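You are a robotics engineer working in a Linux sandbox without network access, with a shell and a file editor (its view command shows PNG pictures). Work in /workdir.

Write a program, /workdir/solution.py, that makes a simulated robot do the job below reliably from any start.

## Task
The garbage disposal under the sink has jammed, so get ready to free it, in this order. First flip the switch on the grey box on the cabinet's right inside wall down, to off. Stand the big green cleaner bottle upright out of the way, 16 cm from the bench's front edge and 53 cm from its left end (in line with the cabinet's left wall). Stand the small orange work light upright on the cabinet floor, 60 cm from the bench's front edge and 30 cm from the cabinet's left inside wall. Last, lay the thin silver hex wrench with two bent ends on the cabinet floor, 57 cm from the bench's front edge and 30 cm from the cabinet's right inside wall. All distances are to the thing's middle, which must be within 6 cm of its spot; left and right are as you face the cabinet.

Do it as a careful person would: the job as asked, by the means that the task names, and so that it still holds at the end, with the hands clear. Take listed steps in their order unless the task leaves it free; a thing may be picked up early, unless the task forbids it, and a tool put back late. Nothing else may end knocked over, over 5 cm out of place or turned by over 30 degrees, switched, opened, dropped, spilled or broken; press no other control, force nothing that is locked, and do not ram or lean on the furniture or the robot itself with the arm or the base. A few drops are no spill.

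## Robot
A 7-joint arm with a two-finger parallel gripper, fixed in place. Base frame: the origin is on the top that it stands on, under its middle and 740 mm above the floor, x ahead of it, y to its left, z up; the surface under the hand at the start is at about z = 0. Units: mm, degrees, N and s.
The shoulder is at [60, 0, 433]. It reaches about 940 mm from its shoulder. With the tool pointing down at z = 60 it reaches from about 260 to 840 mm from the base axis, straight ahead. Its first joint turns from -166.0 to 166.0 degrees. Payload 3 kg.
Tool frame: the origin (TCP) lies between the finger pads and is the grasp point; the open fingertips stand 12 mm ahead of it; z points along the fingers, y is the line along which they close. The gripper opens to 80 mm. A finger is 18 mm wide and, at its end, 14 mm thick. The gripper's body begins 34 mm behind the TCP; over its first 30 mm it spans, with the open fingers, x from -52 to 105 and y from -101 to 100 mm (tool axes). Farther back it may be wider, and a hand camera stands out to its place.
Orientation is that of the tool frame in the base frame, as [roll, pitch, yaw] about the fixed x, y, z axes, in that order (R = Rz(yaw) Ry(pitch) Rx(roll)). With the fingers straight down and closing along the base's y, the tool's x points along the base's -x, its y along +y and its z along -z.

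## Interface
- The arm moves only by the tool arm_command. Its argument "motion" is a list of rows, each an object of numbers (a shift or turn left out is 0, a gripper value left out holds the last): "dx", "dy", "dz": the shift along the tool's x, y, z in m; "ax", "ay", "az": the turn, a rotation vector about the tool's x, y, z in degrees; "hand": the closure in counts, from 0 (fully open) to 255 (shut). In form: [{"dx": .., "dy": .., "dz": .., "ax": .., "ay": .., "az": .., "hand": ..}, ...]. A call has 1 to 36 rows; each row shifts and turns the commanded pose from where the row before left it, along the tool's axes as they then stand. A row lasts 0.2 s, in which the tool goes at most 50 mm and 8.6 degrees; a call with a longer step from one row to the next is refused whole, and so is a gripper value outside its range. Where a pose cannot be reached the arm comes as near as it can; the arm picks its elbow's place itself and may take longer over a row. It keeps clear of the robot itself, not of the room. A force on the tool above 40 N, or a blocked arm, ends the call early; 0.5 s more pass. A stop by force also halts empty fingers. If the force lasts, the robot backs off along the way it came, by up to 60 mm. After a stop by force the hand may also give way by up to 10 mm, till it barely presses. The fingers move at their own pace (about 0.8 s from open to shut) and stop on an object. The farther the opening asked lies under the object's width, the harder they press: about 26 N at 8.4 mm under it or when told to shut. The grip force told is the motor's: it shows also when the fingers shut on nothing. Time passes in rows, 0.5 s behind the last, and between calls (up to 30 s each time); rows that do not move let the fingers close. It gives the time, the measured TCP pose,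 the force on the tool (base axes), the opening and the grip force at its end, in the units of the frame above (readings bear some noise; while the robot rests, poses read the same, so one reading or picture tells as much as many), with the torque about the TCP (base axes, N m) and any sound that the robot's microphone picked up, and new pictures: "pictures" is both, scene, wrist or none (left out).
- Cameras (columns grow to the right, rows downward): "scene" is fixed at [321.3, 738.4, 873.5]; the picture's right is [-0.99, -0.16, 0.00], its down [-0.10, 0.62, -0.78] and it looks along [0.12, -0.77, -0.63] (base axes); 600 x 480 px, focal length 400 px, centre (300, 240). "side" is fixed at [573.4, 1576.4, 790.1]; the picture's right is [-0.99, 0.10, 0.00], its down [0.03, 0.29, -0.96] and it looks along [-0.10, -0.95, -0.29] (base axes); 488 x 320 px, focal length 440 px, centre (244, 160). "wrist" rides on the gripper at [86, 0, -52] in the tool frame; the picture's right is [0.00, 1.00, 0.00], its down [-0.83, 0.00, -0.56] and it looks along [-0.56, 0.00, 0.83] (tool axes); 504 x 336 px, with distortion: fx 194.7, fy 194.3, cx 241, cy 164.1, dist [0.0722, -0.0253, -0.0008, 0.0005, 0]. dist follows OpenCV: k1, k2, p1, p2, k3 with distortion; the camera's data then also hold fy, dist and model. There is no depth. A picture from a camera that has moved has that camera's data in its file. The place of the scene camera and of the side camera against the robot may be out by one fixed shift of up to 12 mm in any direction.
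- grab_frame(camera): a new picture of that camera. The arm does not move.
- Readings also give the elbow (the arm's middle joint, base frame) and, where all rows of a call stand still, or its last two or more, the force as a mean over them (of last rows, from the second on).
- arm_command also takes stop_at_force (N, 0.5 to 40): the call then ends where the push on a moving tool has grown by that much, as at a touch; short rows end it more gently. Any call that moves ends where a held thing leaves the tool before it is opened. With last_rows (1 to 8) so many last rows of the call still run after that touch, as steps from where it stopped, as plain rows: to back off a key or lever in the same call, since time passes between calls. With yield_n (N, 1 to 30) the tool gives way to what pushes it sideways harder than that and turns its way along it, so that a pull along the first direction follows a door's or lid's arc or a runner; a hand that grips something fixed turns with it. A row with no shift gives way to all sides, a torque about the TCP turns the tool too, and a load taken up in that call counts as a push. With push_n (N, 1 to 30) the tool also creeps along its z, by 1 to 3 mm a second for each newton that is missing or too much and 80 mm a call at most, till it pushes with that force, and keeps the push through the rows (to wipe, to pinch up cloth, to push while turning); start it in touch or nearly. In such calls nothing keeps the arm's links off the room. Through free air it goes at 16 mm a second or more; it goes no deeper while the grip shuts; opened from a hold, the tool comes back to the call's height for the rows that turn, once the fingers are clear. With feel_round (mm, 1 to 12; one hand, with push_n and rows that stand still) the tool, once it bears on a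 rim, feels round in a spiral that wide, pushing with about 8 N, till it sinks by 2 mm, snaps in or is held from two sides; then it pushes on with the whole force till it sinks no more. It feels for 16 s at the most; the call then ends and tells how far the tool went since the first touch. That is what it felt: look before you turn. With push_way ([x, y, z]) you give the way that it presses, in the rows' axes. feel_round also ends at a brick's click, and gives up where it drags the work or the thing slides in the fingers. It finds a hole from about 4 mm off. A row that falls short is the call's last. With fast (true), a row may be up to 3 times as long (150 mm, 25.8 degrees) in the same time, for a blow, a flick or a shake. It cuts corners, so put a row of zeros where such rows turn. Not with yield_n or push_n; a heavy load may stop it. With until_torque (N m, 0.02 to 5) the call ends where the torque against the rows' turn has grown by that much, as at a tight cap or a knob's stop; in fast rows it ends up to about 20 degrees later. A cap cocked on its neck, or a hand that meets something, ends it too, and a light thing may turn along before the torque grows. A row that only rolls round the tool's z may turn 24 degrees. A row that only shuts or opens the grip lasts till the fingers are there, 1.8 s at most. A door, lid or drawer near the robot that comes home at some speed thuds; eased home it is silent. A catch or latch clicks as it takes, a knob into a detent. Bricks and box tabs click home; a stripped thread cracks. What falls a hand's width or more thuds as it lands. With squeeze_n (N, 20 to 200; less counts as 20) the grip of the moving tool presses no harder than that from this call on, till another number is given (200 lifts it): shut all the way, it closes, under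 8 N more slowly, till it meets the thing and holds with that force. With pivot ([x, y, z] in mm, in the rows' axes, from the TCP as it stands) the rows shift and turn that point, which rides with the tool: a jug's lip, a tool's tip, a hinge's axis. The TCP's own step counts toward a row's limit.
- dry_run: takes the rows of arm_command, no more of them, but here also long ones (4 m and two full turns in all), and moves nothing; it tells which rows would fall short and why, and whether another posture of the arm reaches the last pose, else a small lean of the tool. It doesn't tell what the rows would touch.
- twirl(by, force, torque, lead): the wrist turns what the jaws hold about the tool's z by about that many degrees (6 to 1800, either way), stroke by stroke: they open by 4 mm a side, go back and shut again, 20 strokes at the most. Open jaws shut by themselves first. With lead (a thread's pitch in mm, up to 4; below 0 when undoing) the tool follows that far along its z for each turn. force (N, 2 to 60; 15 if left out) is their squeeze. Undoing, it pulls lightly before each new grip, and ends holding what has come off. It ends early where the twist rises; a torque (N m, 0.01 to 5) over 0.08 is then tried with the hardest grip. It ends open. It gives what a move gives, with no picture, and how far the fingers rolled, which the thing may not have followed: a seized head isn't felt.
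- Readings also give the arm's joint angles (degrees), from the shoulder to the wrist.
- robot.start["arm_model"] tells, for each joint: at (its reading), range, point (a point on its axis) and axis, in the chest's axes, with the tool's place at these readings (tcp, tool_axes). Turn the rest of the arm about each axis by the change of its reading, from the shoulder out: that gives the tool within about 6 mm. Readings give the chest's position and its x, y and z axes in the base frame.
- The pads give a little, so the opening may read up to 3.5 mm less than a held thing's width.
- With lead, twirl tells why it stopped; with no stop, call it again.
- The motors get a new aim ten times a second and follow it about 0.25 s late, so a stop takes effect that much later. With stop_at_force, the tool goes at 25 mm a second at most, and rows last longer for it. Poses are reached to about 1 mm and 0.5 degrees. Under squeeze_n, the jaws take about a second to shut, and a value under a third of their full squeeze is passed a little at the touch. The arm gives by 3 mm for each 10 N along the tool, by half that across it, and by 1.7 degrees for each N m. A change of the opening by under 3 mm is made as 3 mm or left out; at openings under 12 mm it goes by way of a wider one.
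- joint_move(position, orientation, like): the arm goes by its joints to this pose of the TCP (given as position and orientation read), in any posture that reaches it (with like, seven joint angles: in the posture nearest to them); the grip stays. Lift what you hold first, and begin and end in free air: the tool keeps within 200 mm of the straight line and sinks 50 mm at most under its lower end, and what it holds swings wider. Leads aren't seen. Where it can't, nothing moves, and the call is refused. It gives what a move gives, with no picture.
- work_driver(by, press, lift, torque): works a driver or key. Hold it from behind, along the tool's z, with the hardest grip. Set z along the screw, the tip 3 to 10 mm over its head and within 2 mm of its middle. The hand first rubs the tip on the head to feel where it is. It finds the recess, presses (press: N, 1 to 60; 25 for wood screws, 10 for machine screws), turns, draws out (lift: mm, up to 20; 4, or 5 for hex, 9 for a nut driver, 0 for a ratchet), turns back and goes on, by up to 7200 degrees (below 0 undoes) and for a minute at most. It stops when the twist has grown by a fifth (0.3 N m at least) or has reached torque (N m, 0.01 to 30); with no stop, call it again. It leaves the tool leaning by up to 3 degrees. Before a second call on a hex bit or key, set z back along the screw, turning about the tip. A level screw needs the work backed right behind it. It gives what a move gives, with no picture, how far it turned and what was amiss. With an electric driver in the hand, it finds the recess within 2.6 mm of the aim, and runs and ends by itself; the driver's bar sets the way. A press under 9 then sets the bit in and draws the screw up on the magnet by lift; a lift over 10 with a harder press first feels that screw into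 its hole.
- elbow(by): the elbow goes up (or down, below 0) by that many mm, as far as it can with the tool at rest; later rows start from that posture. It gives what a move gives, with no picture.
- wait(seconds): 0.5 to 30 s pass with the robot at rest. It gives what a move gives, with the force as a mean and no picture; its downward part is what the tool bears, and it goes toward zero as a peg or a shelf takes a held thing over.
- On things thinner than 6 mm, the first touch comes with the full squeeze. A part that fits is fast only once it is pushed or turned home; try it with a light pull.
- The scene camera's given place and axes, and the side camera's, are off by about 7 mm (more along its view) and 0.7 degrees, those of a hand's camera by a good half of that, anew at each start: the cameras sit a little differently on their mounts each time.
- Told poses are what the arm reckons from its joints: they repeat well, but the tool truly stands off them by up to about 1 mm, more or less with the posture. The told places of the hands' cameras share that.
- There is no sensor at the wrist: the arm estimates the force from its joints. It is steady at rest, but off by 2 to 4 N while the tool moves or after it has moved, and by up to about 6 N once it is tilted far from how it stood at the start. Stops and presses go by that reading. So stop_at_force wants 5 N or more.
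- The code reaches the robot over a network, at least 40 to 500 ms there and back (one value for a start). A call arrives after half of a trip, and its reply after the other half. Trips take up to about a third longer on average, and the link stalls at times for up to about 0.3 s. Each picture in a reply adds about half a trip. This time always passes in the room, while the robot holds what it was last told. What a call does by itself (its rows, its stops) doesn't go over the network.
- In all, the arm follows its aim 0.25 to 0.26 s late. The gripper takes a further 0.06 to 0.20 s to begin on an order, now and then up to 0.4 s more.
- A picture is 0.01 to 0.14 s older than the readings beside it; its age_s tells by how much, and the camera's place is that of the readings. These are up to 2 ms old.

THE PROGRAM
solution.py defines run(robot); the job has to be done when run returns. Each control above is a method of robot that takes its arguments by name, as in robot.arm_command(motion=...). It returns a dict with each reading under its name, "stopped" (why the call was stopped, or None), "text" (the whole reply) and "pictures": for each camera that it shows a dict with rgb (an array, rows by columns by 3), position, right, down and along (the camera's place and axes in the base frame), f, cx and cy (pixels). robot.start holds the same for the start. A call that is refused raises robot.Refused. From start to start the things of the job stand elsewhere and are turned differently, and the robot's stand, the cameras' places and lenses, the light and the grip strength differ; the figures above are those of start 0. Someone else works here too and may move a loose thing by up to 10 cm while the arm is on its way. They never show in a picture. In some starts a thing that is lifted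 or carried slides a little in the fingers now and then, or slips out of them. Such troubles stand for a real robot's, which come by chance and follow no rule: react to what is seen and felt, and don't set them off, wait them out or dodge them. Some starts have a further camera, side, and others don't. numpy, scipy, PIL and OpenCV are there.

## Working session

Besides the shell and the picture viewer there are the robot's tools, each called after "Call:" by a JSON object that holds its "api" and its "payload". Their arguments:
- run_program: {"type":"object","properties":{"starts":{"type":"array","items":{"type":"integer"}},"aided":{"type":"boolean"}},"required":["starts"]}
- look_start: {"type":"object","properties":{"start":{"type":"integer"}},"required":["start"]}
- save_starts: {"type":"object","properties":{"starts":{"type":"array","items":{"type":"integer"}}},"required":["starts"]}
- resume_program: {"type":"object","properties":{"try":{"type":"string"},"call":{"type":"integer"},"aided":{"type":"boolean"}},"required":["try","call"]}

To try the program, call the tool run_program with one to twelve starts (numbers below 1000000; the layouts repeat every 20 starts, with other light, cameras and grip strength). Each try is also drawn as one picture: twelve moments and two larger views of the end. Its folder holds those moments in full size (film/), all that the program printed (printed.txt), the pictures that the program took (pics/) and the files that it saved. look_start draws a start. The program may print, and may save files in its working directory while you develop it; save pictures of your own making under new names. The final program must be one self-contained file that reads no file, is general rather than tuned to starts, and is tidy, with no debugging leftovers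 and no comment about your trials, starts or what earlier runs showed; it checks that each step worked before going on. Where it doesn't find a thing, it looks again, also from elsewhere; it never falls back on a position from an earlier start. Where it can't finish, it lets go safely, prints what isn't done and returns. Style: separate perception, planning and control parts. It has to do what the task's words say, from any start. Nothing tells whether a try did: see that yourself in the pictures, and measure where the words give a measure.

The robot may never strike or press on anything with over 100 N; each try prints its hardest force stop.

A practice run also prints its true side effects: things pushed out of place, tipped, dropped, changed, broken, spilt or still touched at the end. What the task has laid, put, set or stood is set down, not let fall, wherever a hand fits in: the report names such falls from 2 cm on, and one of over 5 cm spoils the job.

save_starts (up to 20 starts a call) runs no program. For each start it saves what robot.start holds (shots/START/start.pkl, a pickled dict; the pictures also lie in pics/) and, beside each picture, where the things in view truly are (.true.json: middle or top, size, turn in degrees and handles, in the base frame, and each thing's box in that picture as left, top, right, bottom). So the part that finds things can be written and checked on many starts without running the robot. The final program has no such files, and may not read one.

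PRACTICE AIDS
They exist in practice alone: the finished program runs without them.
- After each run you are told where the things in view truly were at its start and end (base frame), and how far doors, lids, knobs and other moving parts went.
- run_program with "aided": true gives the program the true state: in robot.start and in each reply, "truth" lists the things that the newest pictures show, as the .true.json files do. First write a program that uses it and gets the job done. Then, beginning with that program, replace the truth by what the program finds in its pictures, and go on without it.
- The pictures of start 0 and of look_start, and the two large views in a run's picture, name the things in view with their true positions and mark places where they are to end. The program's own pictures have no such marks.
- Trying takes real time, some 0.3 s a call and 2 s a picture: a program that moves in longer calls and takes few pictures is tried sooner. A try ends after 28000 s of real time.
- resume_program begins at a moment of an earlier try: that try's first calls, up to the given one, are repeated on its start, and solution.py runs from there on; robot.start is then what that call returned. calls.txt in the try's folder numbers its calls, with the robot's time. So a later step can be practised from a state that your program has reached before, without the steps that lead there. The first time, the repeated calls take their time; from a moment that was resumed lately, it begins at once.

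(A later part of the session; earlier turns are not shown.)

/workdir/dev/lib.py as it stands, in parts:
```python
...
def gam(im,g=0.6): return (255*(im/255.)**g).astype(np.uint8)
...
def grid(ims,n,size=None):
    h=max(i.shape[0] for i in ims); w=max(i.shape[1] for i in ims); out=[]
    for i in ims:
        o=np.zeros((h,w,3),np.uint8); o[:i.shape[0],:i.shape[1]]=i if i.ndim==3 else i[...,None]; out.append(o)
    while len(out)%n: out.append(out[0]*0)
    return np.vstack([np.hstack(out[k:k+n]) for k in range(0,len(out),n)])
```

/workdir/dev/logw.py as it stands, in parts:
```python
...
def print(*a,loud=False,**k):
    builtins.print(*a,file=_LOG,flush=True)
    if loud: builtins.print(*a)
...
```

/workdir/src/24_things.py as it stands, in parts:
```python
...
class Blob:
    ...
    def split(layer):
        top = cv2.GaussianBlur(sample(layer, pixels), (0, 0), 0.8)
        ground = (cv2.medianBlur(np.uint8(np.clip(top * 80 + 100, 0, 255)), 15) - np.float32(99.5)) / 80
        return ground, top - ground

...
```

Call:
{"api": "run_program", "payload": {"starts": [102,103,104,105,106,107,108,109,110,111]}}

```text
start 102: the program ran to its end; ended at 157 s after 84 calls; force stops 0; side effects: none; picture: runs/015_start102/film.png
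truly, at the start (base frame, mm): green cleaner bottle middle [783.0, -68.0, 138.0], turned 97.0 degrees; bench front strip top [110.0, 103.0, 0.0], turned -135.0 degrees; work light middle [561.0, 117.0, 41.0], turned 132.0 degrees; sink cabinet floor top [375.0, -304.0, 0.0], turned -135.0 degrees; offset hex wrench middle [369.0, -18.0, 3.0], turned -129.0 degrees
truly, at the end (base frame, mm): disposal switch middle [162.0, -499.0, 294.0], turned to -24.9 degrees (shut -25.0, open 25.0); green cleaner bottle middle [443.0, 386.0, 138.0], turned 61.0 degrees; bench front strip top [110.0, 103.0, 0.0], turned -135.0 degrees; work light middle [544.0, -135.0, 41.0], turned 132.0 degrees; sink cabinet floor top [375.0, -304.0, 0.0], turned -135.0 degrees; offset hex wrench middle [327.0, -313.0, 3.0], turned -126.0 degrees
truly, parts that move: work light button slides from 0 (shut) to 3 (open) mm: -0 at the start, -0 to -0 on the way, -0 at the end; disposal switch turns from -25 (shut) to 25 (open) degrees: 25 at the start, -24.9 to 25 on the way, -24.9 at the end; tank temperature dial turns from -70 (shut) to 70 (open) degrees: 0 at the start, 0 to 0 on the way, 0 at the end; right cabinet door turns from 0 (shut) to 178 (open) degrees: 177 at the start, 177 to 177 on the way, 177 at the end; left cabinet door turns from 0 (shut) to 178 (open) degrees: 177 at the start, 177 to 177 on the way, 177 at the end; strap clasp turns from 0 (shut) to 90 (open) degrees: 0 at the start, 0 to 0 on the way, 0 at the end; extinguisher strap turns from 0 (shut) to 115 (open) degrees: 0 at the start, 0 to 0 on the way, 0 at the end; spray bottle trigger turns from 0 (shut) to 20 (open) degrees: -0 at the start, -0 to -0 on the way, -0 at the end
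The switch is off and all three things are on their spots.

start 103: the program ran to its end; ended at 182 s after 107 calls; force stops 0; side effects: none; picture: runs/015_start103/film.png
truly, at the start (base frame, mm): disposal switch middle [467.0, -289.0, 306.0], turned to 25.0 degrees (shut -25.0, open 25.0); green cleaner bottle middle [602.0, 455.0, 138.0], turned 142.0 degrees; work light middle [327.0, 365.0, 41.0], turned -167.0 degrees; sink cabinet floor top [480.0, 0.0, 0.0], turned -90.0 degrees; offset hex wrench middle [281.0, 236.0, 3.0], turned 97.0 degrees; white bottle cap middle [602.0, 455.0, 270.0], turned 142.0 degrees; work light button middle [327.0, 365.0, 85.0], slid to -0.0 (shut 0.0, open 3.0)
truly, at the end (base frame, mm): disposal switch middle [467.0, -289.0, 294.0], turned to -24.9 degrees (shut -25.0, open 25.0); green cleaner bottle middle [47.0, 544.0, 138.0], turned 89.0 degrees; work light middle [481.0, 237.0, 41.0], turned -163.0 degrees; sink cabinet floor top [480.0, 0.0, 0.0], turned -90.0 degrees; offset hex wrench middle [452.0, -44.0, 3.0], turned 98.0 degrees
truly, parts that move: disposal switch turns from -25 (shut) to 25 (open) degrees: 25 at the start, -24.9 to 25 on the way, -24.9 at the end; work light button slides from 0 (shut) to 3 (open) mm: -0 at the start, -0 to -0 on the way, -0 at the end; tank temperature dial turns from -70 (shut) to 70 (open) degrees: 0 at the start, 0 to 0 on the way, 0 at the end; right cabinet door turns from 0 (shut) to 178 (open) degrees: 177 at the start, 177 to 177 on the way, 177 at the end; left cabinet door turns from 0 (shut) to 178 (open) degrees: 177 at the start, 177 to 177 on the way, 177 at the end; strap clasp turns from 0 (shut) to 90 (open) degrees: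 0 at the start, 0 to 0 on the way, 0 at the end; extinguisher strap turns from 0 (shut) to 115 (open) degrees: 0 at the start, 0 to 0 on the way, 0 at the end
The switch is off and all three things are on their spots.

start 104: the program ran to its end; ended at 267 s after 120 calls; force stops 0; side effects: none; picture: runs/015_start104/film.png
truly, at the start (base frame, mm): disposal switch middle [467.0, -289.0, 306.0], turned to 25.0 degrees (shut -25.0, open 25.0); green cleaner bottle middle [602.0, 455.0, 138.0], turned 142.0 degrees; work light middle [256.0, 277.0, 41.0], turned 54.0 degrees; sink cabinet floor top [480.0, 0.0, 0.0], turned -90.0 degrees; offset hex wrench middle [270.0, 160.0, 3.0], turned -78.0 degrees
truly, at the end (base frame, mm): disposal switch middle [467.0, -289.0, 294.0], turned to -25.0 degrees (shut -25.0, open 25.0); green cleaner bottle middle [38.0, 544.0, 138.0], turned -179.0 degrees; work light middle [481.0, 241.0, 41.0], turned 53.0 degrees; sink cabinet floor top [480.0, 0.0, 0.0], turned -90.0 degrees; offset hex wrench middle [453.0, -37.0, 3.0], turned -58.0 degrees
truly, parts that move: disposal switch turns from -25 (shut) to 25 (open) degrees: 25 at the start, -25 to 25 on the way, -25 at the end; work light button slides from 0 (shut) to 3 (open) mm: -0 at the start, -0 to -0 on the way, -0 at the end; tank temperature dial turns from -70 (shut) to 70 (open) degrees: 0 at the start, 0 to 0 on the way, 0 at the end; right cabinet door turns from 0 (shut) to 178 (open) degrees: 177 at the start, 177 to 177 on the way, 177 at the end; left cabinet door turns from 0 (shut) to 178 (open) degrees: 177 at the start, 177 to 177 on the way, 177 at the end; strap clasp turns from 0 (shut) to 90 (open)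 degrees: 0 at the start, 0 to 0 on the way, 0 at the end; extinguisher strap turns from 0 (shut) to 115 (open) degrees: 0 at the start, 0 to 0 on the way, 0 at the end; spray bottle trigger turns from 0 (shut) to 20 (open) degrees: -0 at the start, -0 to -0 on the way, -0 at the end
The switch is off and all three things are on their spots.

start 105: the program ran to its end; ended at 202 s after 93 calls; force stops 0; side effects: none; picture: runs/015_start105/film.png
truly, at the start (base frame, mm): green cleaner bottle middle [747.0, -104.0, 138.0], turned 97.0 degrees; work light middle [472.0, 17.0, 41.0], turned -150.0 degrees; sink cabinet floor top [339.0, -339.0, 0.0], turned -135.0 degrees; offset hex wrench middle [378.0, -5.0, 3.0], turned -45.0 degrees; mixer tap spout middle [776.0, -396.0, 972.0], turned to 0.0 degrees (shut 0.0, open 60.0)
truly, at the end (base frame, mm): disposal switch middle [126.0, -535.0, 294.0], turned to -25.0 degrees (shut -25.0, open 25.0); green cleaner bottle middle [409.0, 347.0, 138.0], turned 97.0 degrees; work light middle [505.0, -172.0, 41.0], turned -175.0 degrees; sink cabinet floor top [339.0, -339.0, 0.0], turned -135.0 degrees; offset hex wrench middle [288.0, -351.0, 3.0], turned -44.0 degrees
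truly, parts that move: mixer tap spout turns from 0 (shut) to 60 (open) degrees: 0 at the start, 0 to 0 on the way, 0 at the end; work light button slides from 0 (shut) to 3 (open) mm: -0 at the start, -0 to -0 on the way, -0 at the end; disposal switch turns from -25 (shut) to 25 (open) degrees: 25 at the start, -25 to 25 on the way, -25 at the end; right cabinet door turns from 0 (shut) to 178 (open) degrees: 177 at the start, 177 to 177 on the way, 177 at the end; tank temperature dial turns from -70 (shut) to 70 (open) degrees: 0 at the start, 0 to 0 on the way, 0 at the end; left cabinet door turns from 0 (shut) to 178 (open) degrees: 177 at the start, 177 to 177 on the way, 177 at the end; strap clasp turns from 0 (shut) to 90 (open) degrees: 0 at the start, 0 to 0 on the way, 0 at the end; extinguisher strap turns from 0 (shut) to 115 (open) degrees: 0 at the start, 0 to 0 on the way, 0 at the end
The switch is off and all three things are on their spots.

start 106: the program ran to its end; ended at 171 s after 84 calls; force stops 0; side effects: none; picture: runs/015_start106/film.png
truly, at the start (base frame, mm): disposal switch middle [126.0, -535.0, 306.0], turned to 25.0 degrees (shut -25.0, open 25.0); green cleaner bottle middle [747.0, -104.0, 138.0], turned 97.0 degrees; work light middle [518.0, 63.0, 41.0], turned -88.0 degrees; sink cabinet floor top [339.0, -339.0, 0.0], turned -135.0 degrees; offset hex wrench middle [348.0, -44.0, 3.0], turned -157.0 degrees; white bottle cap middle [747.0, -104.0, 270.0], turned 97.0 degrees; work light button middle [518.0, 63.0, 85.0], slid to -0.0 (shut 0.0, open 3.0)
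truly, at the end (base frame, mm): disposal switch middle [126.0, -535.0, 294.0], turned to -25.0 degrees (shut -25.0, open 25.0); green cleaner bottle middle [412.0, 351.0, 138.0], turned 37.0 degrees; work light middle [508.0, -172.0, 41.0], turned -87.0 degrees; sink cabinet floor top [339.0, -339.0, 0.0], turned -135.0 degrees; offset hex wrench middle [286.0, -348.0, 3.0], turned -157.0 degrees
truly, parts that move: disposal switch turns from -25 (shut) to 25 (open) degrees: 25 at the start, -25 to 25 on the way, -25 at the end; work light button slides from 0 (shut) to 3 (open) mm: -0 at the start, -0 to -0 on the way, -0 at the end; left cabinet door turns from 0 (shut) to 178 (open) degrees: 177 at the start, 177 to 177 on the way, 177 at the end; tank temperature dial turns from -70 (shut) to 70 (open) degrees: 0 at the start, 0 to 0 on the way, 0 at the end; right cabinet door turns from 0 (shut) to 178 (open) degrees: 177 at the start, 177 to 177 on the way, 177 at the end; strap clasp turns from 0 (shut) to 90 (open) degrees: 0 at the start, 0 to 0 on the way, 0 at the end; extinguisher strap turns from 0 (shut) to 115 (open) degrees: 0 at the start, 0 to 0 on the way, 0 at the end
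The switch is off and all three things are on their spots.

start 107: the program ran to its end; ended at 167 s after 83 calls; force stops 0; side effects: none; picture: runs/015_start107/film.png
truly, at the start (base frame, mm): disposal switch middle [467.0, -189.0, 306.0], turned to 25.0 degrees (shut -25.0, open 25.0); green cleaner bottle middle [602.0, 555.0, 138.0], turned 142.0 degrees; bench front strip top [5.0, 200.0, 0.0], turned -90.0 degrees; work light middle [304.0, 479.0, 41.0], turned -163.0 degrees; sink cabinet floor top [480.0, 100.0, 0.0], turned -90.0 degrees; offset hex wrench middle [270.0, 260.0, 3.0], turned -78.0 degrees
truly, at the end (base frame, mm): disposal switch middle [467.0, -189.0, 294.0], turned to -25.0 degrees (shut -25.0, open 25.0); green cleaner bottle middle [48.0, 643.0, 138.0], turned 178.0 degrees; bench front strip top [5.0, 200.0, 0.0], turned -90.0 degrees; work light middle [483.0, 337.0, 41.0], turned -164.0 degrees; sink cabinet floor top [480.0, 100.0, 0.0], turned -90.0 degrees; offset hex wrench middle [450.0, 60.0, 3.0], turned -78.0 degrees
truly, parts that move: disposal switch turns from -25 (shut) to 25 (open) degrees: 25 at the start, -25 to 25 on the way, -25 at the end; work light button slides from 0 (shut) to 3 (open) mm: -0 at the start, -0 to -0 on the way, -0 at the end; right cabinet door turns from 0 (shut) to 178 (open) degrees: 177 at the start, 177 to 177 on the way, 177 at the end; tank temperature dial turns from -70 (shut) to 70 (open) degrees: 0 at the start, 0 to 0 on the way, 0 at the end; left cabinet door turns from 0 (shut) to 178 (open) degrees: 177 at the start, 177 to 177 on the way, 177 at the end; strap clasp turns from 0 (shut) to 90 (open) degrees: 0 at the start, 0 to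 0 on the way, 0 at the end; extinguisher strap turns from 0 (shut) to 115 (open) degrees: 0 at the start, 0 to 0 on the way, 0 at the end; spray bottle trigger turns from 0 (shut) to 20 (open) degrees: -0 at the start, -0 to -0 on the way, -0 at the end
The switch is off and all three things are on their spots.

start 108: the program ran to its end; ended at 188 s after 95 calls; force stops 0; side effects: none; picture: runs/015_start108/film.png
truly, at the start (base frame, mm): green cleaner bottle middle [783.0, -68.0, 138.0], turned 97.0 degrees; work light middle [520.0, 40.0, 41.0], turned 4.0 degrees; sink cabinet floor top [375.0, -304.0, 0.0], turned -135.0 degrees; offset hex wrench middle [390.0, 1.0, 3.0], turned 153.0 degrees; mixer tap spout middle [811.0, -360.0, 972.0], turned to 0.0 degrees (shut 0.0, open 60.0)
truly, at the end (base frame, mm): disposal switch middle [162.0, -499.0, 294.0], turned to -25.0 degrees (shut -25.0, open 25.0); green cleaner bottle middle [436.0, 384.0, 138.0], turned 38.0 degrees; work light middle [542.0, -137.0, 41.0], turned 5.0 degrees; sink cabinet floor top [375.0, -304.0, 0.0], turned -135.0 degrees; offset hex wrench middle [324.0, -316.0, 3.0], turned 148.0 degrees
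truly, parts that move: mixer tap spout turns from 0 (shut) to 60 (open) degrees: 0 at the start, 0 to 0 on the way, 0 at the end; work light button slides from 0 (shut) to 3 (open) mm: -0 at the start, -0 to -0 on the way, -0 at the end; disposal switch turns from -25 (shut) to 25 (open) degrees: 25 at the start, -25 to 25 on the way, -25 at the end; strap clasp turns from 0 (shut) to 90 (open) degrees: 0 at the start, 0 to 0 on the way, 0 at the end; tank temperature dial turns from -70 (shut) to 70 (open) degrees: 0 at the start, 0 to 0 on the way, 0 at the end; right cabinet door turns from 0 (shut) to 178 (open) degrees: 177 at the start, 177 to 177 on the way, 177 at the end; left cabinet door turns from 0 (shut) to 178 (open) degrees: 177 at the start, 177 to 177 on the way, 177 at the end; extinguisher strap turns from 0 (shut) to 115 (open) degrees: 0 at the start, 0 to 0 on the way, 0 at the end
The switch is off and all three things are on their spots.

start 109: the program ran to its end; ended at 191 s after 112 calls; force stops 0; side effects: light button was changed; picture: runs/015_start109/film.png
truly, at the start (base frame, mm): green cleaner bottle middle [602.0, 505.0, 138.0], turned 142.0 degrees; bench front strip top [5.0, 150.0, 0.0], turned -90.0 degrees; work light middle [276.0, 272.0, 41.0], turned 136.0 degrees; sink cabinet floor top [480.0, 50.0, 0.0], turned -90.0 degrees; offset hex wrench middle [285.0, 167.0, 3.0], turned 176.0 degrees; white bottle cap middle [602.0, 505.0, 270.0], turned 142.0 degrees; left cabinet door middle [357.0, 828.0, 307.0], turned to 177.0 degrees (shut 0.0, open 178.0)
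truly, at the end (base frame, mm): disposal switch middle [467.0, -239.0, 294.0], turned to -25.0 degrees (shut -25.0, open 25.0); green cleaner bottle middle [42.0, 587.0, 138.0], turned 177.0 degrees; bench front strip top [5.0, 150.0, 0.0], turned -90.0 degrees; work light middle [479.0, 289.0, 41.0], turned 139.0 degrees; sink cabinet floor top [480.0, 50.0, 0.0], turned -90.0 degrees; offset hex wrench middle [452.0, 8.0, 3.0], turned 178.0 degrees
truly, parts that move: left cabinet door turns from 0 (shut) to 178 (open) degrees: 177 at the start, 177 to 177 on the way, 177 at the end; work light button slides from 0 (shut) to 3 (open) mm: -0 at the start, -0 to -0 on the way, -0 at the end; disposal switch turns from -25 (shut) to 25 (open) degrees: 25 at the start, -25 to 25 on the way, -25 at the end; tank temperature dial turns from -70 (shut) to 70 (open) degrees: 0 at the start, 0 to 0 on the way, 0 at the end; right cabinet door turns from 0 (shut) to 178 (open) degrees: 177 at the start, 177 to 177 on the way, 177 at the end; strap clasp turns from 0 (shut) to 90 (open) degrees: 0 at the start, 0 to 0 on the way, 0 at the end; extinguisher strap turns from 0 (shut) to 115 (open) degrees: 0 at the start, 0 to 0 on the way, 0 at the end; spray bottle trigger turns from 0 (shut) to 20 (open) degrees: -0 at the start, -0 to -0 on the way, -0 at the end
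The switch is off and all three things are on their spots.

start 110: the program ran to its end; ended at 177 s after 100 calls; force stops 0; side effects: none; picture: runs/015_start110/film.png
truly, at the start (base frame, mm): disposal switch middle [467.0, -239.0, 306.0], turned to 25.0 degrees (shut -25.0, open 25.0); green cleaner bottle middle [602.0, 505.0, 138.0], turned 142.0 degrees; bench front strip top [5.0, 150.0, 0.0], turned -90.0 degrees; work light middle [309.0, 460.0, 41.0], turned 46.0 degrees; sink cabinet floor top [480.0, 50.0, 0.0], turned -90.0 degrees; offset hex wrench middle [280.0, 216.0, 3.0], turned 73.0 degrees
truly, at the end (base frame, mm): disposal switch middle [467.0, -239.0, 294.0], turned to -25.0 degrees (shut -25.0, open 25.0); green cleaner bottle middle [37.0, 590.0, 138.0], turned 178.0 degrees; bench front strip top [5.0, 150.0, 0.0], turned -90.0 degrees; work light middle [480.0, 287.0, 41.0], turned 46.0 degrees; sink cabinet floor top [480.0, 50.0, 0.0], turned -90.0 degrees; offset hex wrench middle [451.0, 10.0, 3.0], turned 71.0 degrees
truly, parts that move: disposal switch turns from -25 (shut) to 25 (open) degrees: 25 at the start, -25 to 25 on the way, -25 at the end; work light button slides from 0 (shut) to 3 (open) mm: -0 at the start, -0 to -0 on the way, -0 at the end; strap clasp turns from 0 (shut) to 90 (open) degrees: 0 at the start, 0 to 0 on the way, 0 at the end; tank temperature dial turns from -70 (shut) to 70 (open) degrees: 0 at the start, 0 to 0 on the way, 0 at the end; right cabinet door turns from 0 (shut) to 178 (open) degrees: 177 at the start, 177 to 177 on the way, 177 at the end; left cabinet door turns from 0 (shut) to 178 (open) degrees: 177 at the start, 177 to 177 on the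 way, 177 at the end; extinguisher strap turns from 0 (shut) to 115 (open) degrees: 0 at the start, 0 to 0 on the way, 0 at the end; spray bottle trigger turns from 0 (shut) to 20 (open) degrees: -0 at the start, -0 to -0 on the way, -0 at the end
The switch is off and all three things are on their spots.

start 111: the program ran to its end; ended at 153 s after 80 calls; force stops 0; side effects: none; picture: runs/015_start111/film.png
truly, at the start (base frame, mm): green cleaner bottle middle [783.0, -68.0, 138.0], turned 97.0 degrees; work light middle [430.0, 47.0, 41.0], turned 139.0 degrees; sink cabinet floor top [375.0, -304.0, 0.0], turned -135.0 degrees; offset hex wrench middle [360.0, -33.0, 3.0], turned 69.0 degrees
truly, at the end (base frame, mm): disposal switch middle [162.0, -499.0, 294.0], turned to -25.0 degrees (shut -25.0, open 25.0); green cleaner bottle middle [442.0, 387.0, 138.0], turned 67.0 degrees; work light middle [542.0, -133.0, 41.0], turned 141.0 degrees; sink cabinet floor top [375.0, -304.0, 0.0], turned -135.0 degrees; offset hex wrench middle [324.0, -316.0, 3.0], turned 69.0 degrees
truly, parts that move: work light button slides from 0 (shut) to 3 (open) mm: -0 at the start, -0 to -0 on the way, -0 at the end; disposal switch turns from -25 (shut) to 25 (open) degrees: 25 at the start, -25 to 25 on the way, -25 at the end; tank temperature dial turns from -70 (shut) to 70 (open) degrees: 0 at the start, 0 to 0 on the way, 0 at the end; right cabinet door turns from 0 (shut) to 178 (open) degrees: 177 at the start, 177 to 177 on the way, 177 at the end; left cabinet door turns from 0 (shut) to 178 (open) degrees: 177 at the start, 177 to 177 on the way, 177 at the end; strap clasp turns from 0 (shut) to 90 (open) degrees: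 0 at the start, 0 to 0 on the way, 0 at the end; extinguisher strap turns from 0 (shut) to 115 (open) degrees: 0 at the start, 0 to 0 on the way, 0 at the end; spray bottle trigger turns from 0 (shut) to 20 (open) degrees: -0 at the start, -0 to -0 on the way, -0 at the end
The switch is off and all three things are on their spots.
```

```bash
cd /workdir/dev; python ev.py 015; grep -A45 "===== work light" ../runs/015_start109/log.txt | cut -c1-230
```

```text
102 (3,1,0.4)0.68 (2,-1,0.3)0.57 b(1,3) b(-0,-1) b(-0,-1) gap 13.0 path 31.0 fetches 3 presses 1 clicks 1
103 (6,-1,0.6)0.66 (2,-1,-0.1)0.57 b(2,4) b(-3,2) b(-3,2) gap 13.0 path -10.0 fetches 4 presses 1 clicks 1
       67 arm_c t 113.8 [491.0, 248.9, 103.4] q [98, 40, -41, 134, 64, 28, -9] F [-0.8, 0.2, -1.1] w 0.0 14.2 ['stopped in row 8: the held thing left the tool; the commanded pos
104 (4,3,0.2)0.7 (3,5,0.1)0.55 b(9,6) b(-5,-3) b(-4,-3) b(-74,-42) b(-73,-42) b(-73,-41) b(-76,-40) b(-75,-41) b(-75,-42) gap 12.0 path -7.0 fetches 6 presses 1 clicks 1
       42 joint t 91.0 [650.6, 309.5, 312.4] q [85, 24, -38, 132, -150, 56, -1] F [-1.7, 0.5, 0.0] w 0.0 24.4 ['stopped: the held thing left the tool; the commanded pose is now 
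       54 arm_c t 117.6 [631.8, 314.0, 303.6] q [66, 20, -17, 135, -152, 62, -7] F [-1.3, -2.3, 0.2] w 0.0 24.3 ['stopped in row 5: the held thing left the tool; the commanded p
105 (6,-6,-0.5)0.72 (0,-3,-0.1)0.58 b(-3,0) b(0,3) b(-1,4) gap 12.0 path 8.0 fetches 3 presses 1 clicks 1
106 (3,-0,0.0)0.61 (0,-1,-0.2)0.46 b(-8,-3) b(0,4) b(-1,4) gap 9.0 path 12.0 fetches 3 presses 1 clicks 1
107 (3,-5,-0.4)0.63 (2,-1,-0.7)0.56 b(-1,-2) b(-6,3) b(-6,4) gap 11.0 path 26.0 fetches 3 presses 1 clicks 1
108 (-6,-2,-0.7)0.73 (-1,-6,0.0)0.56 b(-5,1) b(1,4) b(0,4) gap 13.0 path 6.0 fetches 3 presses 1 clicks 1
109 (-1,4,-0.4)0.6 (-0,-1,0.1)0.56 b(5,5) b(1,1) b(1,1) gap 13.0 path 32.0 fetches 5 presses 1 clicks 2
       62 arm_c t 109.1 [450.4, 140.1, 103.6] q [100, 34, -39, 146, 72, 21, 36] F [-0.9, 0.6, 0.2] w 0.0 28.5 ['heard: click', 'stopped in row 8: the held thing left the tool; t
       74 arm_c t 130.3 [584.9, 139.9, 103.7] q [84, 43, -41, 129, 61, 30, 36] F [0.7, -0.6, -0.6] w 0.0 32.9 ['stopped in row 18: the held thing left the tool; the commanded po
110 (0,-1,-0.1)0.63 (0,-2,0.1)0.55 b(3,1) b(-2,2) b(-1,1) gap 13.0 path -14.0 fetches 4 presses 1 clicks 1
111 (3,1,0.3)0.65 (0,-2,0.3)0.51 b(-6,1) b(2,0) b(1,0) gap 13.0 path 38.0 fetches 3 presses 1 clicks 1
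===== work light
52 arm_c t 89.0 [128.6, 365.8, 332.0] q [91, 4, 18, 152, -135, 72, -17] F [2.7, 4.3, 0.4] w 80.0 0.2 
   # 52 plan_fetch  (24, 0, 'gap', 33.0, 'h', -43, 'top', 164)  1.8s
   # path (2, 44.0) [124.0, 18.6, -58.7, 159.2, 56.3, 19.1, 54.4] 0.0s
   # 57 find_thing work light [396.7, 124.4, -44.8] [[0.98, 0.87, 0.92]] 0.6s
   # 57 plan_onward  (28, 0, 'gap', 30.0, 'h', -45, 'top', 164)  0.3s
58 arm_c t 101.4 [397.2, 124.3, 113.4] q [105, 28, -37, 153, 77, 17, 40] F [0.8, 0.6, 1.2] w 80.0 0.1 
   # 59 find_thing work light [397.0, 123.6, -42.0] [[0.97, 0.86, 0.9]] 0.5s
   # 59 plan_onward  (23, 0, 'gap', 31.0, 'h', -42, 'top', 104)  0.3s
60 arm_c t 105.9 [397.5, 123.7, 63.8] q [99, 38, -30, 147, 92, 18, 24] F [-1.2, 0.1, 2.7] w 80.0 0.0 
61 arm_c t 107.1 [397.6, 123.5, 63.9] q [99, 38, -30, 147, 92, 18, 24] F [-0.7, -0.6, 2.1] w 30.1 42.1 
62 arm_c t 109.1 [450.4, 140.1, 103.6] q [100, 34, -39, 146, 72, 21, 36] F [-0.9, 0.6, 0.2] w 0.0 28.5 ['heard: click', 'stopped in row 8: the held thing left the tool; the commanded pose is now the measured one']
63 arm_c t 110.5 [450.6, 140.1, 103.6] q [100, 34, -39, 146, 72, 21, 36] F [-1.1, 0.8, -0.6] w 80.0 0.0 
64 arm_c t 111.3 [450.6, 140.1, 103.6] q [100, 34, -39, 146, 72, 21, 36] F [-1.0, 0.7, -0.5] w 80.0 0.0 
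65 arm_c t 113.5 [450.2, 140.1, 184.1] q [119, 19, -62, 154, 46, 24, 56] F [-0.5, 0.1, -2.1] w 80.0 0.1 
   # 66 find_thing work light [423.3, 134.9, -44.8] [[0.98, 0.84, 0.9]] 0.5s
67 arm_c t 114.9 [450.4, 140.1, 183.9] q [119, 19, -62, 154, 46, 24, 56] F [-0.3, -0.1, -2.0] w 80.0 0.0 
   # 67 plan_fetch  (22, 0, 'gap', 30.0, 'h', -45, 'top', 164)  1.2s
   # path (2, 61.0) [116.4, 20.0, -55.2, 155.8, 53.6, 20.4, 55.8] 0.0s
   # 69 find_thing work light [423.9, 135.0, -41.1] [[0.98, 0.86, 0.89]] 1.1s
   # 69 plan_onward  (26, 0, 'gap', 31.0, 'h', -41, 'top', 164)  0.2s
70 arm_c t 120.5 [424.0, 134.9, 113.4] q [100, 28, -36, 150, 70, 17, 39] F [-1.2, -0.3, 0.4] w 80.0 0.0 
   # 71 find_thing work light [423.6, 134.8, -42.8] [[0.99, 0.86, 0.96]] 0.6s
   # 71 plan_onward  (22, 0, 'gap', 31.0, 'h', -43, 'top', 104)  0.2s
72 arm_c t 124.8 [423.5, 134.9, 63.8] q [93, 38, -28, 144, 85, 17, 29] F [1.1, -0.5, 0.8] w 80.0 0.0 
73 arm_c t 126.3 [423.4, 134.9, 63.9] q [93, 38, -28, 144, 85, 17, 29] F [0.3, -0.6, 1.1] w 29.8 41.8 
74 arm_c t 130.3 [584.9, 139.9, 103.7] q [84, 43, -41, 129, 61, 30, 36] F [0.7, -0.6, -0.6] w 0.0 32.9 ['stopped in row 18: the held thing left the tool; the commanded pose is now the measured on']
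75 arm_c t 131.7 [584.8, 140.1, 103.9] q [84, 43, -41, 129, 61, 30, 36] F [0.3, -0.4, -0.8] w 80.0 0.1 
76 arm_c t 132.5 [584.8, 140.1, 103.9] q [84, 43, -41, 129, 61, 30, 36] F [0.2, -0.4, -0.8] w 80.0 0.0 
77 arm_c t 134.7 [584.7, 139.5, 184.1] q [94, 32, -54, 134, 48, 35, 45] F [1.0, 1.6, -1.2] w 80.0 0.0 
   # 78 find_thing work light [553.4, 140.8, -45.7] [[0.98, 0.83, 0.92]] 1.0s
79 arm_c t 136.2 [585.0, 139.4, 184.0] q [94, 32, -54, 134, 48, 35, 45] F [1.0, 1.4, -1.1] w 80.0 0.0 
   # 79 plan_fetch  (16, 0, 'gap', 30.0, 'h', -46, 'top', 164)  0.9s
   # path (2, 45.0) [95.6, 32.3, -51.1, 138.0, 52.7, 31.5, 46.6] 0.0s
   # 81 find_thing work light [553.8, 141.2, -41.2] [[0.98, 0.88, 0.92]] 0.7s
   # 81 plan_onward  (21, 0, 'gap', 33.0, 'h', -41, 'top', 164)  0.1s
82 arm_c t 141.3 [553.6, 141.6, 113.7] q [85, 37, -39, 135, 58, 26, 38] F [0.9, -0.4, 1.5] w 80.0 0.0 
   # 83 find_thing work light [554.7, 139.9, -41.4] [[0.99, 0.87, 0.95]] 0.5s
   # 83 plan_onward  (16, 0, 'gap', 31.0, 'h', -41, 'top', 104)  0.1s
84 arm_c t 145.1 [554.5, 140.0, 63.7] q [79, 44, -32, 130, 66, 24, 32] F [1.2, 0.3, 1.9] w 80.0 0.0 
85 arm_c t 146.5 [554.5, 139.9, 63.6] q [79, 44, -32, 130, 66, 24, 32] F [1.3, 0.0, 2.2] w 30.1 41.9 
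86 arm_c t 148.5 [599.8, 139.5, 104.1] q [80, 42, -39, 128, 58, 30, 36] F [0.2, -0.1, -0.5] w 29.8 42.1 
87 arm_c t 151.2 [600.3, 140.4, 63.6] q [75, 48, -33, 124, 62, 27, 33] F [-0.8, -0.2, 1.9] w 29.8 41.9 ['stopped in row 9: the force on the tool changed by as much as was asked; the commanded pos']
88 arm_c t 152.6 [600.3, 140.4, 63.6] q [75, 48, -33, 124, 62, 27, 33] F [-0.3, 0.1, 1.8] w 80.0 0.0 
89 arm_c t 154.7 [599.4, 138.6, 153.7] q [84, 35, -45, 131, 50, 32, 42] F [-0.1, 0.8, -0.5] w 80.0 0.0 
   # 90 find_thing work light [600.2, 140.9, -40.2] [[0.97, 0.92, 0.91]] 0.6s
```

```bash
cd /workdir/dev; grep -B3 -A2 -E "path \([0-9]+, (-|[0-9]\.)" ../runs/015_start1{03,04,05,08,10}/log.txt | cut -d/ -f3- | cut -c5-200; python - <<'E'
from lib import *
import glob
fs=sorted(glob.glob('/workdir/runs/015_start109/pics/*wrist.png')); print([f.split('/')[-1][:3] for f in fs])
ims=[cv2.resize(gam(cv2.imread(f)),None,fx=1.3,fy=1.3) for f in fs if f.split('/')[-1][:3] in('057','059','066','083')] or [cv2.resize(gam(cv2.imread(f)),None,fx=1.3,fy=1.3) for f in fs[12:16]]
cv2.imwrite('/workdir/viz/a.png',grid(ims,2))
E
```

```text
start103/log.txt-   # 0 hand_camera_error  [1.71, 1.18, 6.1, 0.0]  0.3s
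start103/log.txt-   # 0 find_cabinet_roughly  [-109.7, 82.5, 0.0, 1.28]  8.5s
start103/log.txt-   # 0 refine_cabinet  [[-113.5, 94.1, 0.0, 0.55], 0.66]  6.6s
start103/log.txt:   # path (3, -10.0) [36.8, -38.9, 35.2, 140.9, 22.2, 73.7, -31.5] 0.0s
start103/log.txt-   # 3 hand_camera_error  [1.71, 1.25, 6.1, 0.0]  0.4s
start103/log.txt-4 arm_c t 11.1 [250.2, 280.1, 479.6] q [37, -39, 35, 141, 22, 73, -31] F [0.2, 0.4, 0.1] w 0.0 14.3 

start104/log.txt-   # 0 hand_camera_error  [-0.33, 1.42, -1.94, 0.0]  0.3s
start104/log.txt-   # 0 find_cabinet_roughly  [-118.7, 108.7, 0.0, -0.33]  5.9s
start104/log.txt-   # 0 refine_cabinet  [[-115.5, 101.1, 0.0, 0.2], 0.7]  13.3s
start104/log.txt:   # path (3, -7.0) [38.5, -37.1, 34.2, 140.2, 20.8, 72.9, -29.6] 0.5s
start104/log.txt-   # 3 hand_camera_error  [-0.31, 1.62, -1.86, 0.0]  0.3s
start104/log.txt-4 arm_c t 15.5 [249.7, 280.1, 480.6] q [40, -37, 33, 140, 20, 73, -29] F [1.1, -0.2, -0.5] w 0.0 22.8 

start105/log.txt-   # 0 hand_camera_error  [0.94, 1.98, 2.2, 0.0]  0.1s
start105/log.txt-   # 0 find_cabinet_roughly  [-2.7, 141.3, 0.0, -45.4]  3.5s
start105/log.txt-   # 0 refine_cabinet  [[-11.7, 150.8, 0.0, -45.5], 0.72]  7.2s
start105/log.txt:   # path (4, 8.0) [17.9, -38.9, 9.4, 146.9, 6.2, 71.6, -21.2] 0.2s
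start105/log.txt-   # 8 hand_camera_error  [0.95, 1.96, 2.2, 0.0]  0.3s
start105/log.txt-9 arm_c t 23.6 [249.6, 280.2, 480.4] q [18, -39, 10, 147, 6, 72, -21] F [0.5, 0.9, -1.2] w 0.0 26.6 

start108/log.txt-   # 0 hand_camera_error  [-1.04, 2.4, -3.8, 0.0]  0.2s
start108/log.txt-   # 0 find_cabinet_roughly  [5.0, 186.0, 0.0, -45.1]  6.8s
start108/log.txt-   # 0 refine_cabinet  [[20.1, 197.5, 0.0, -45.7], 0.73]  13.5s
start108/log.txt:   # path (5, 6.0) [14.1, -29.7, 16.1, 139.7, 8.4, 69.2, -19.1] 1.4s
start108/log.txt-   # 8 hand_camera_error  [-1.03, 2.4, -3.8, 0.0]  0.2s
start108/log.txt-9 arm_c t 21.8 [250.1, 280.1, 479.6] q [14, -30, 16, 140, 8, 69, -19] F [1.3, -0.8, -0.3] w 0.0 26.5 

start110/log.txt-   # 0 hand_camera_error  [-4.4, 0.03, 5.2, 0.0]  0.1s
start110/log.txt-   # 0 find_cabinet_roughly  [-127.3, 133.1, 0.0, 0.85]  6.3s
start110/log.txt-   # 0 refine_cabinet  [[-119.8, 149.9, 0.0, -0.07], 0.63]  8.9s
start110/log.txt:   # path (5, -14.0) [30.8, -30.6, 43.1, 133.0, 21.5, 71.5, -27.4] 1.9s
start110/log.txt-   # 8 hand_camera_error  [-4.4, 0.02, 5.1, 0.0]  0.3s
start110/log.txt-9 arm_c t 21.3 [250.2, 280.0, 480.0] q [31, -30, 43, 133, 21, 72, -27] F [-1.9, 0.4, 2.4] w 0.0 23.5 
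['000', '004', '009', '011', '012', '013', '014', '025', '031', '041', '044', '065', '072', '075', '084', '087', '090', '098', '102', '104', '113', '117', '120', '128', '134', '137', '138']
```

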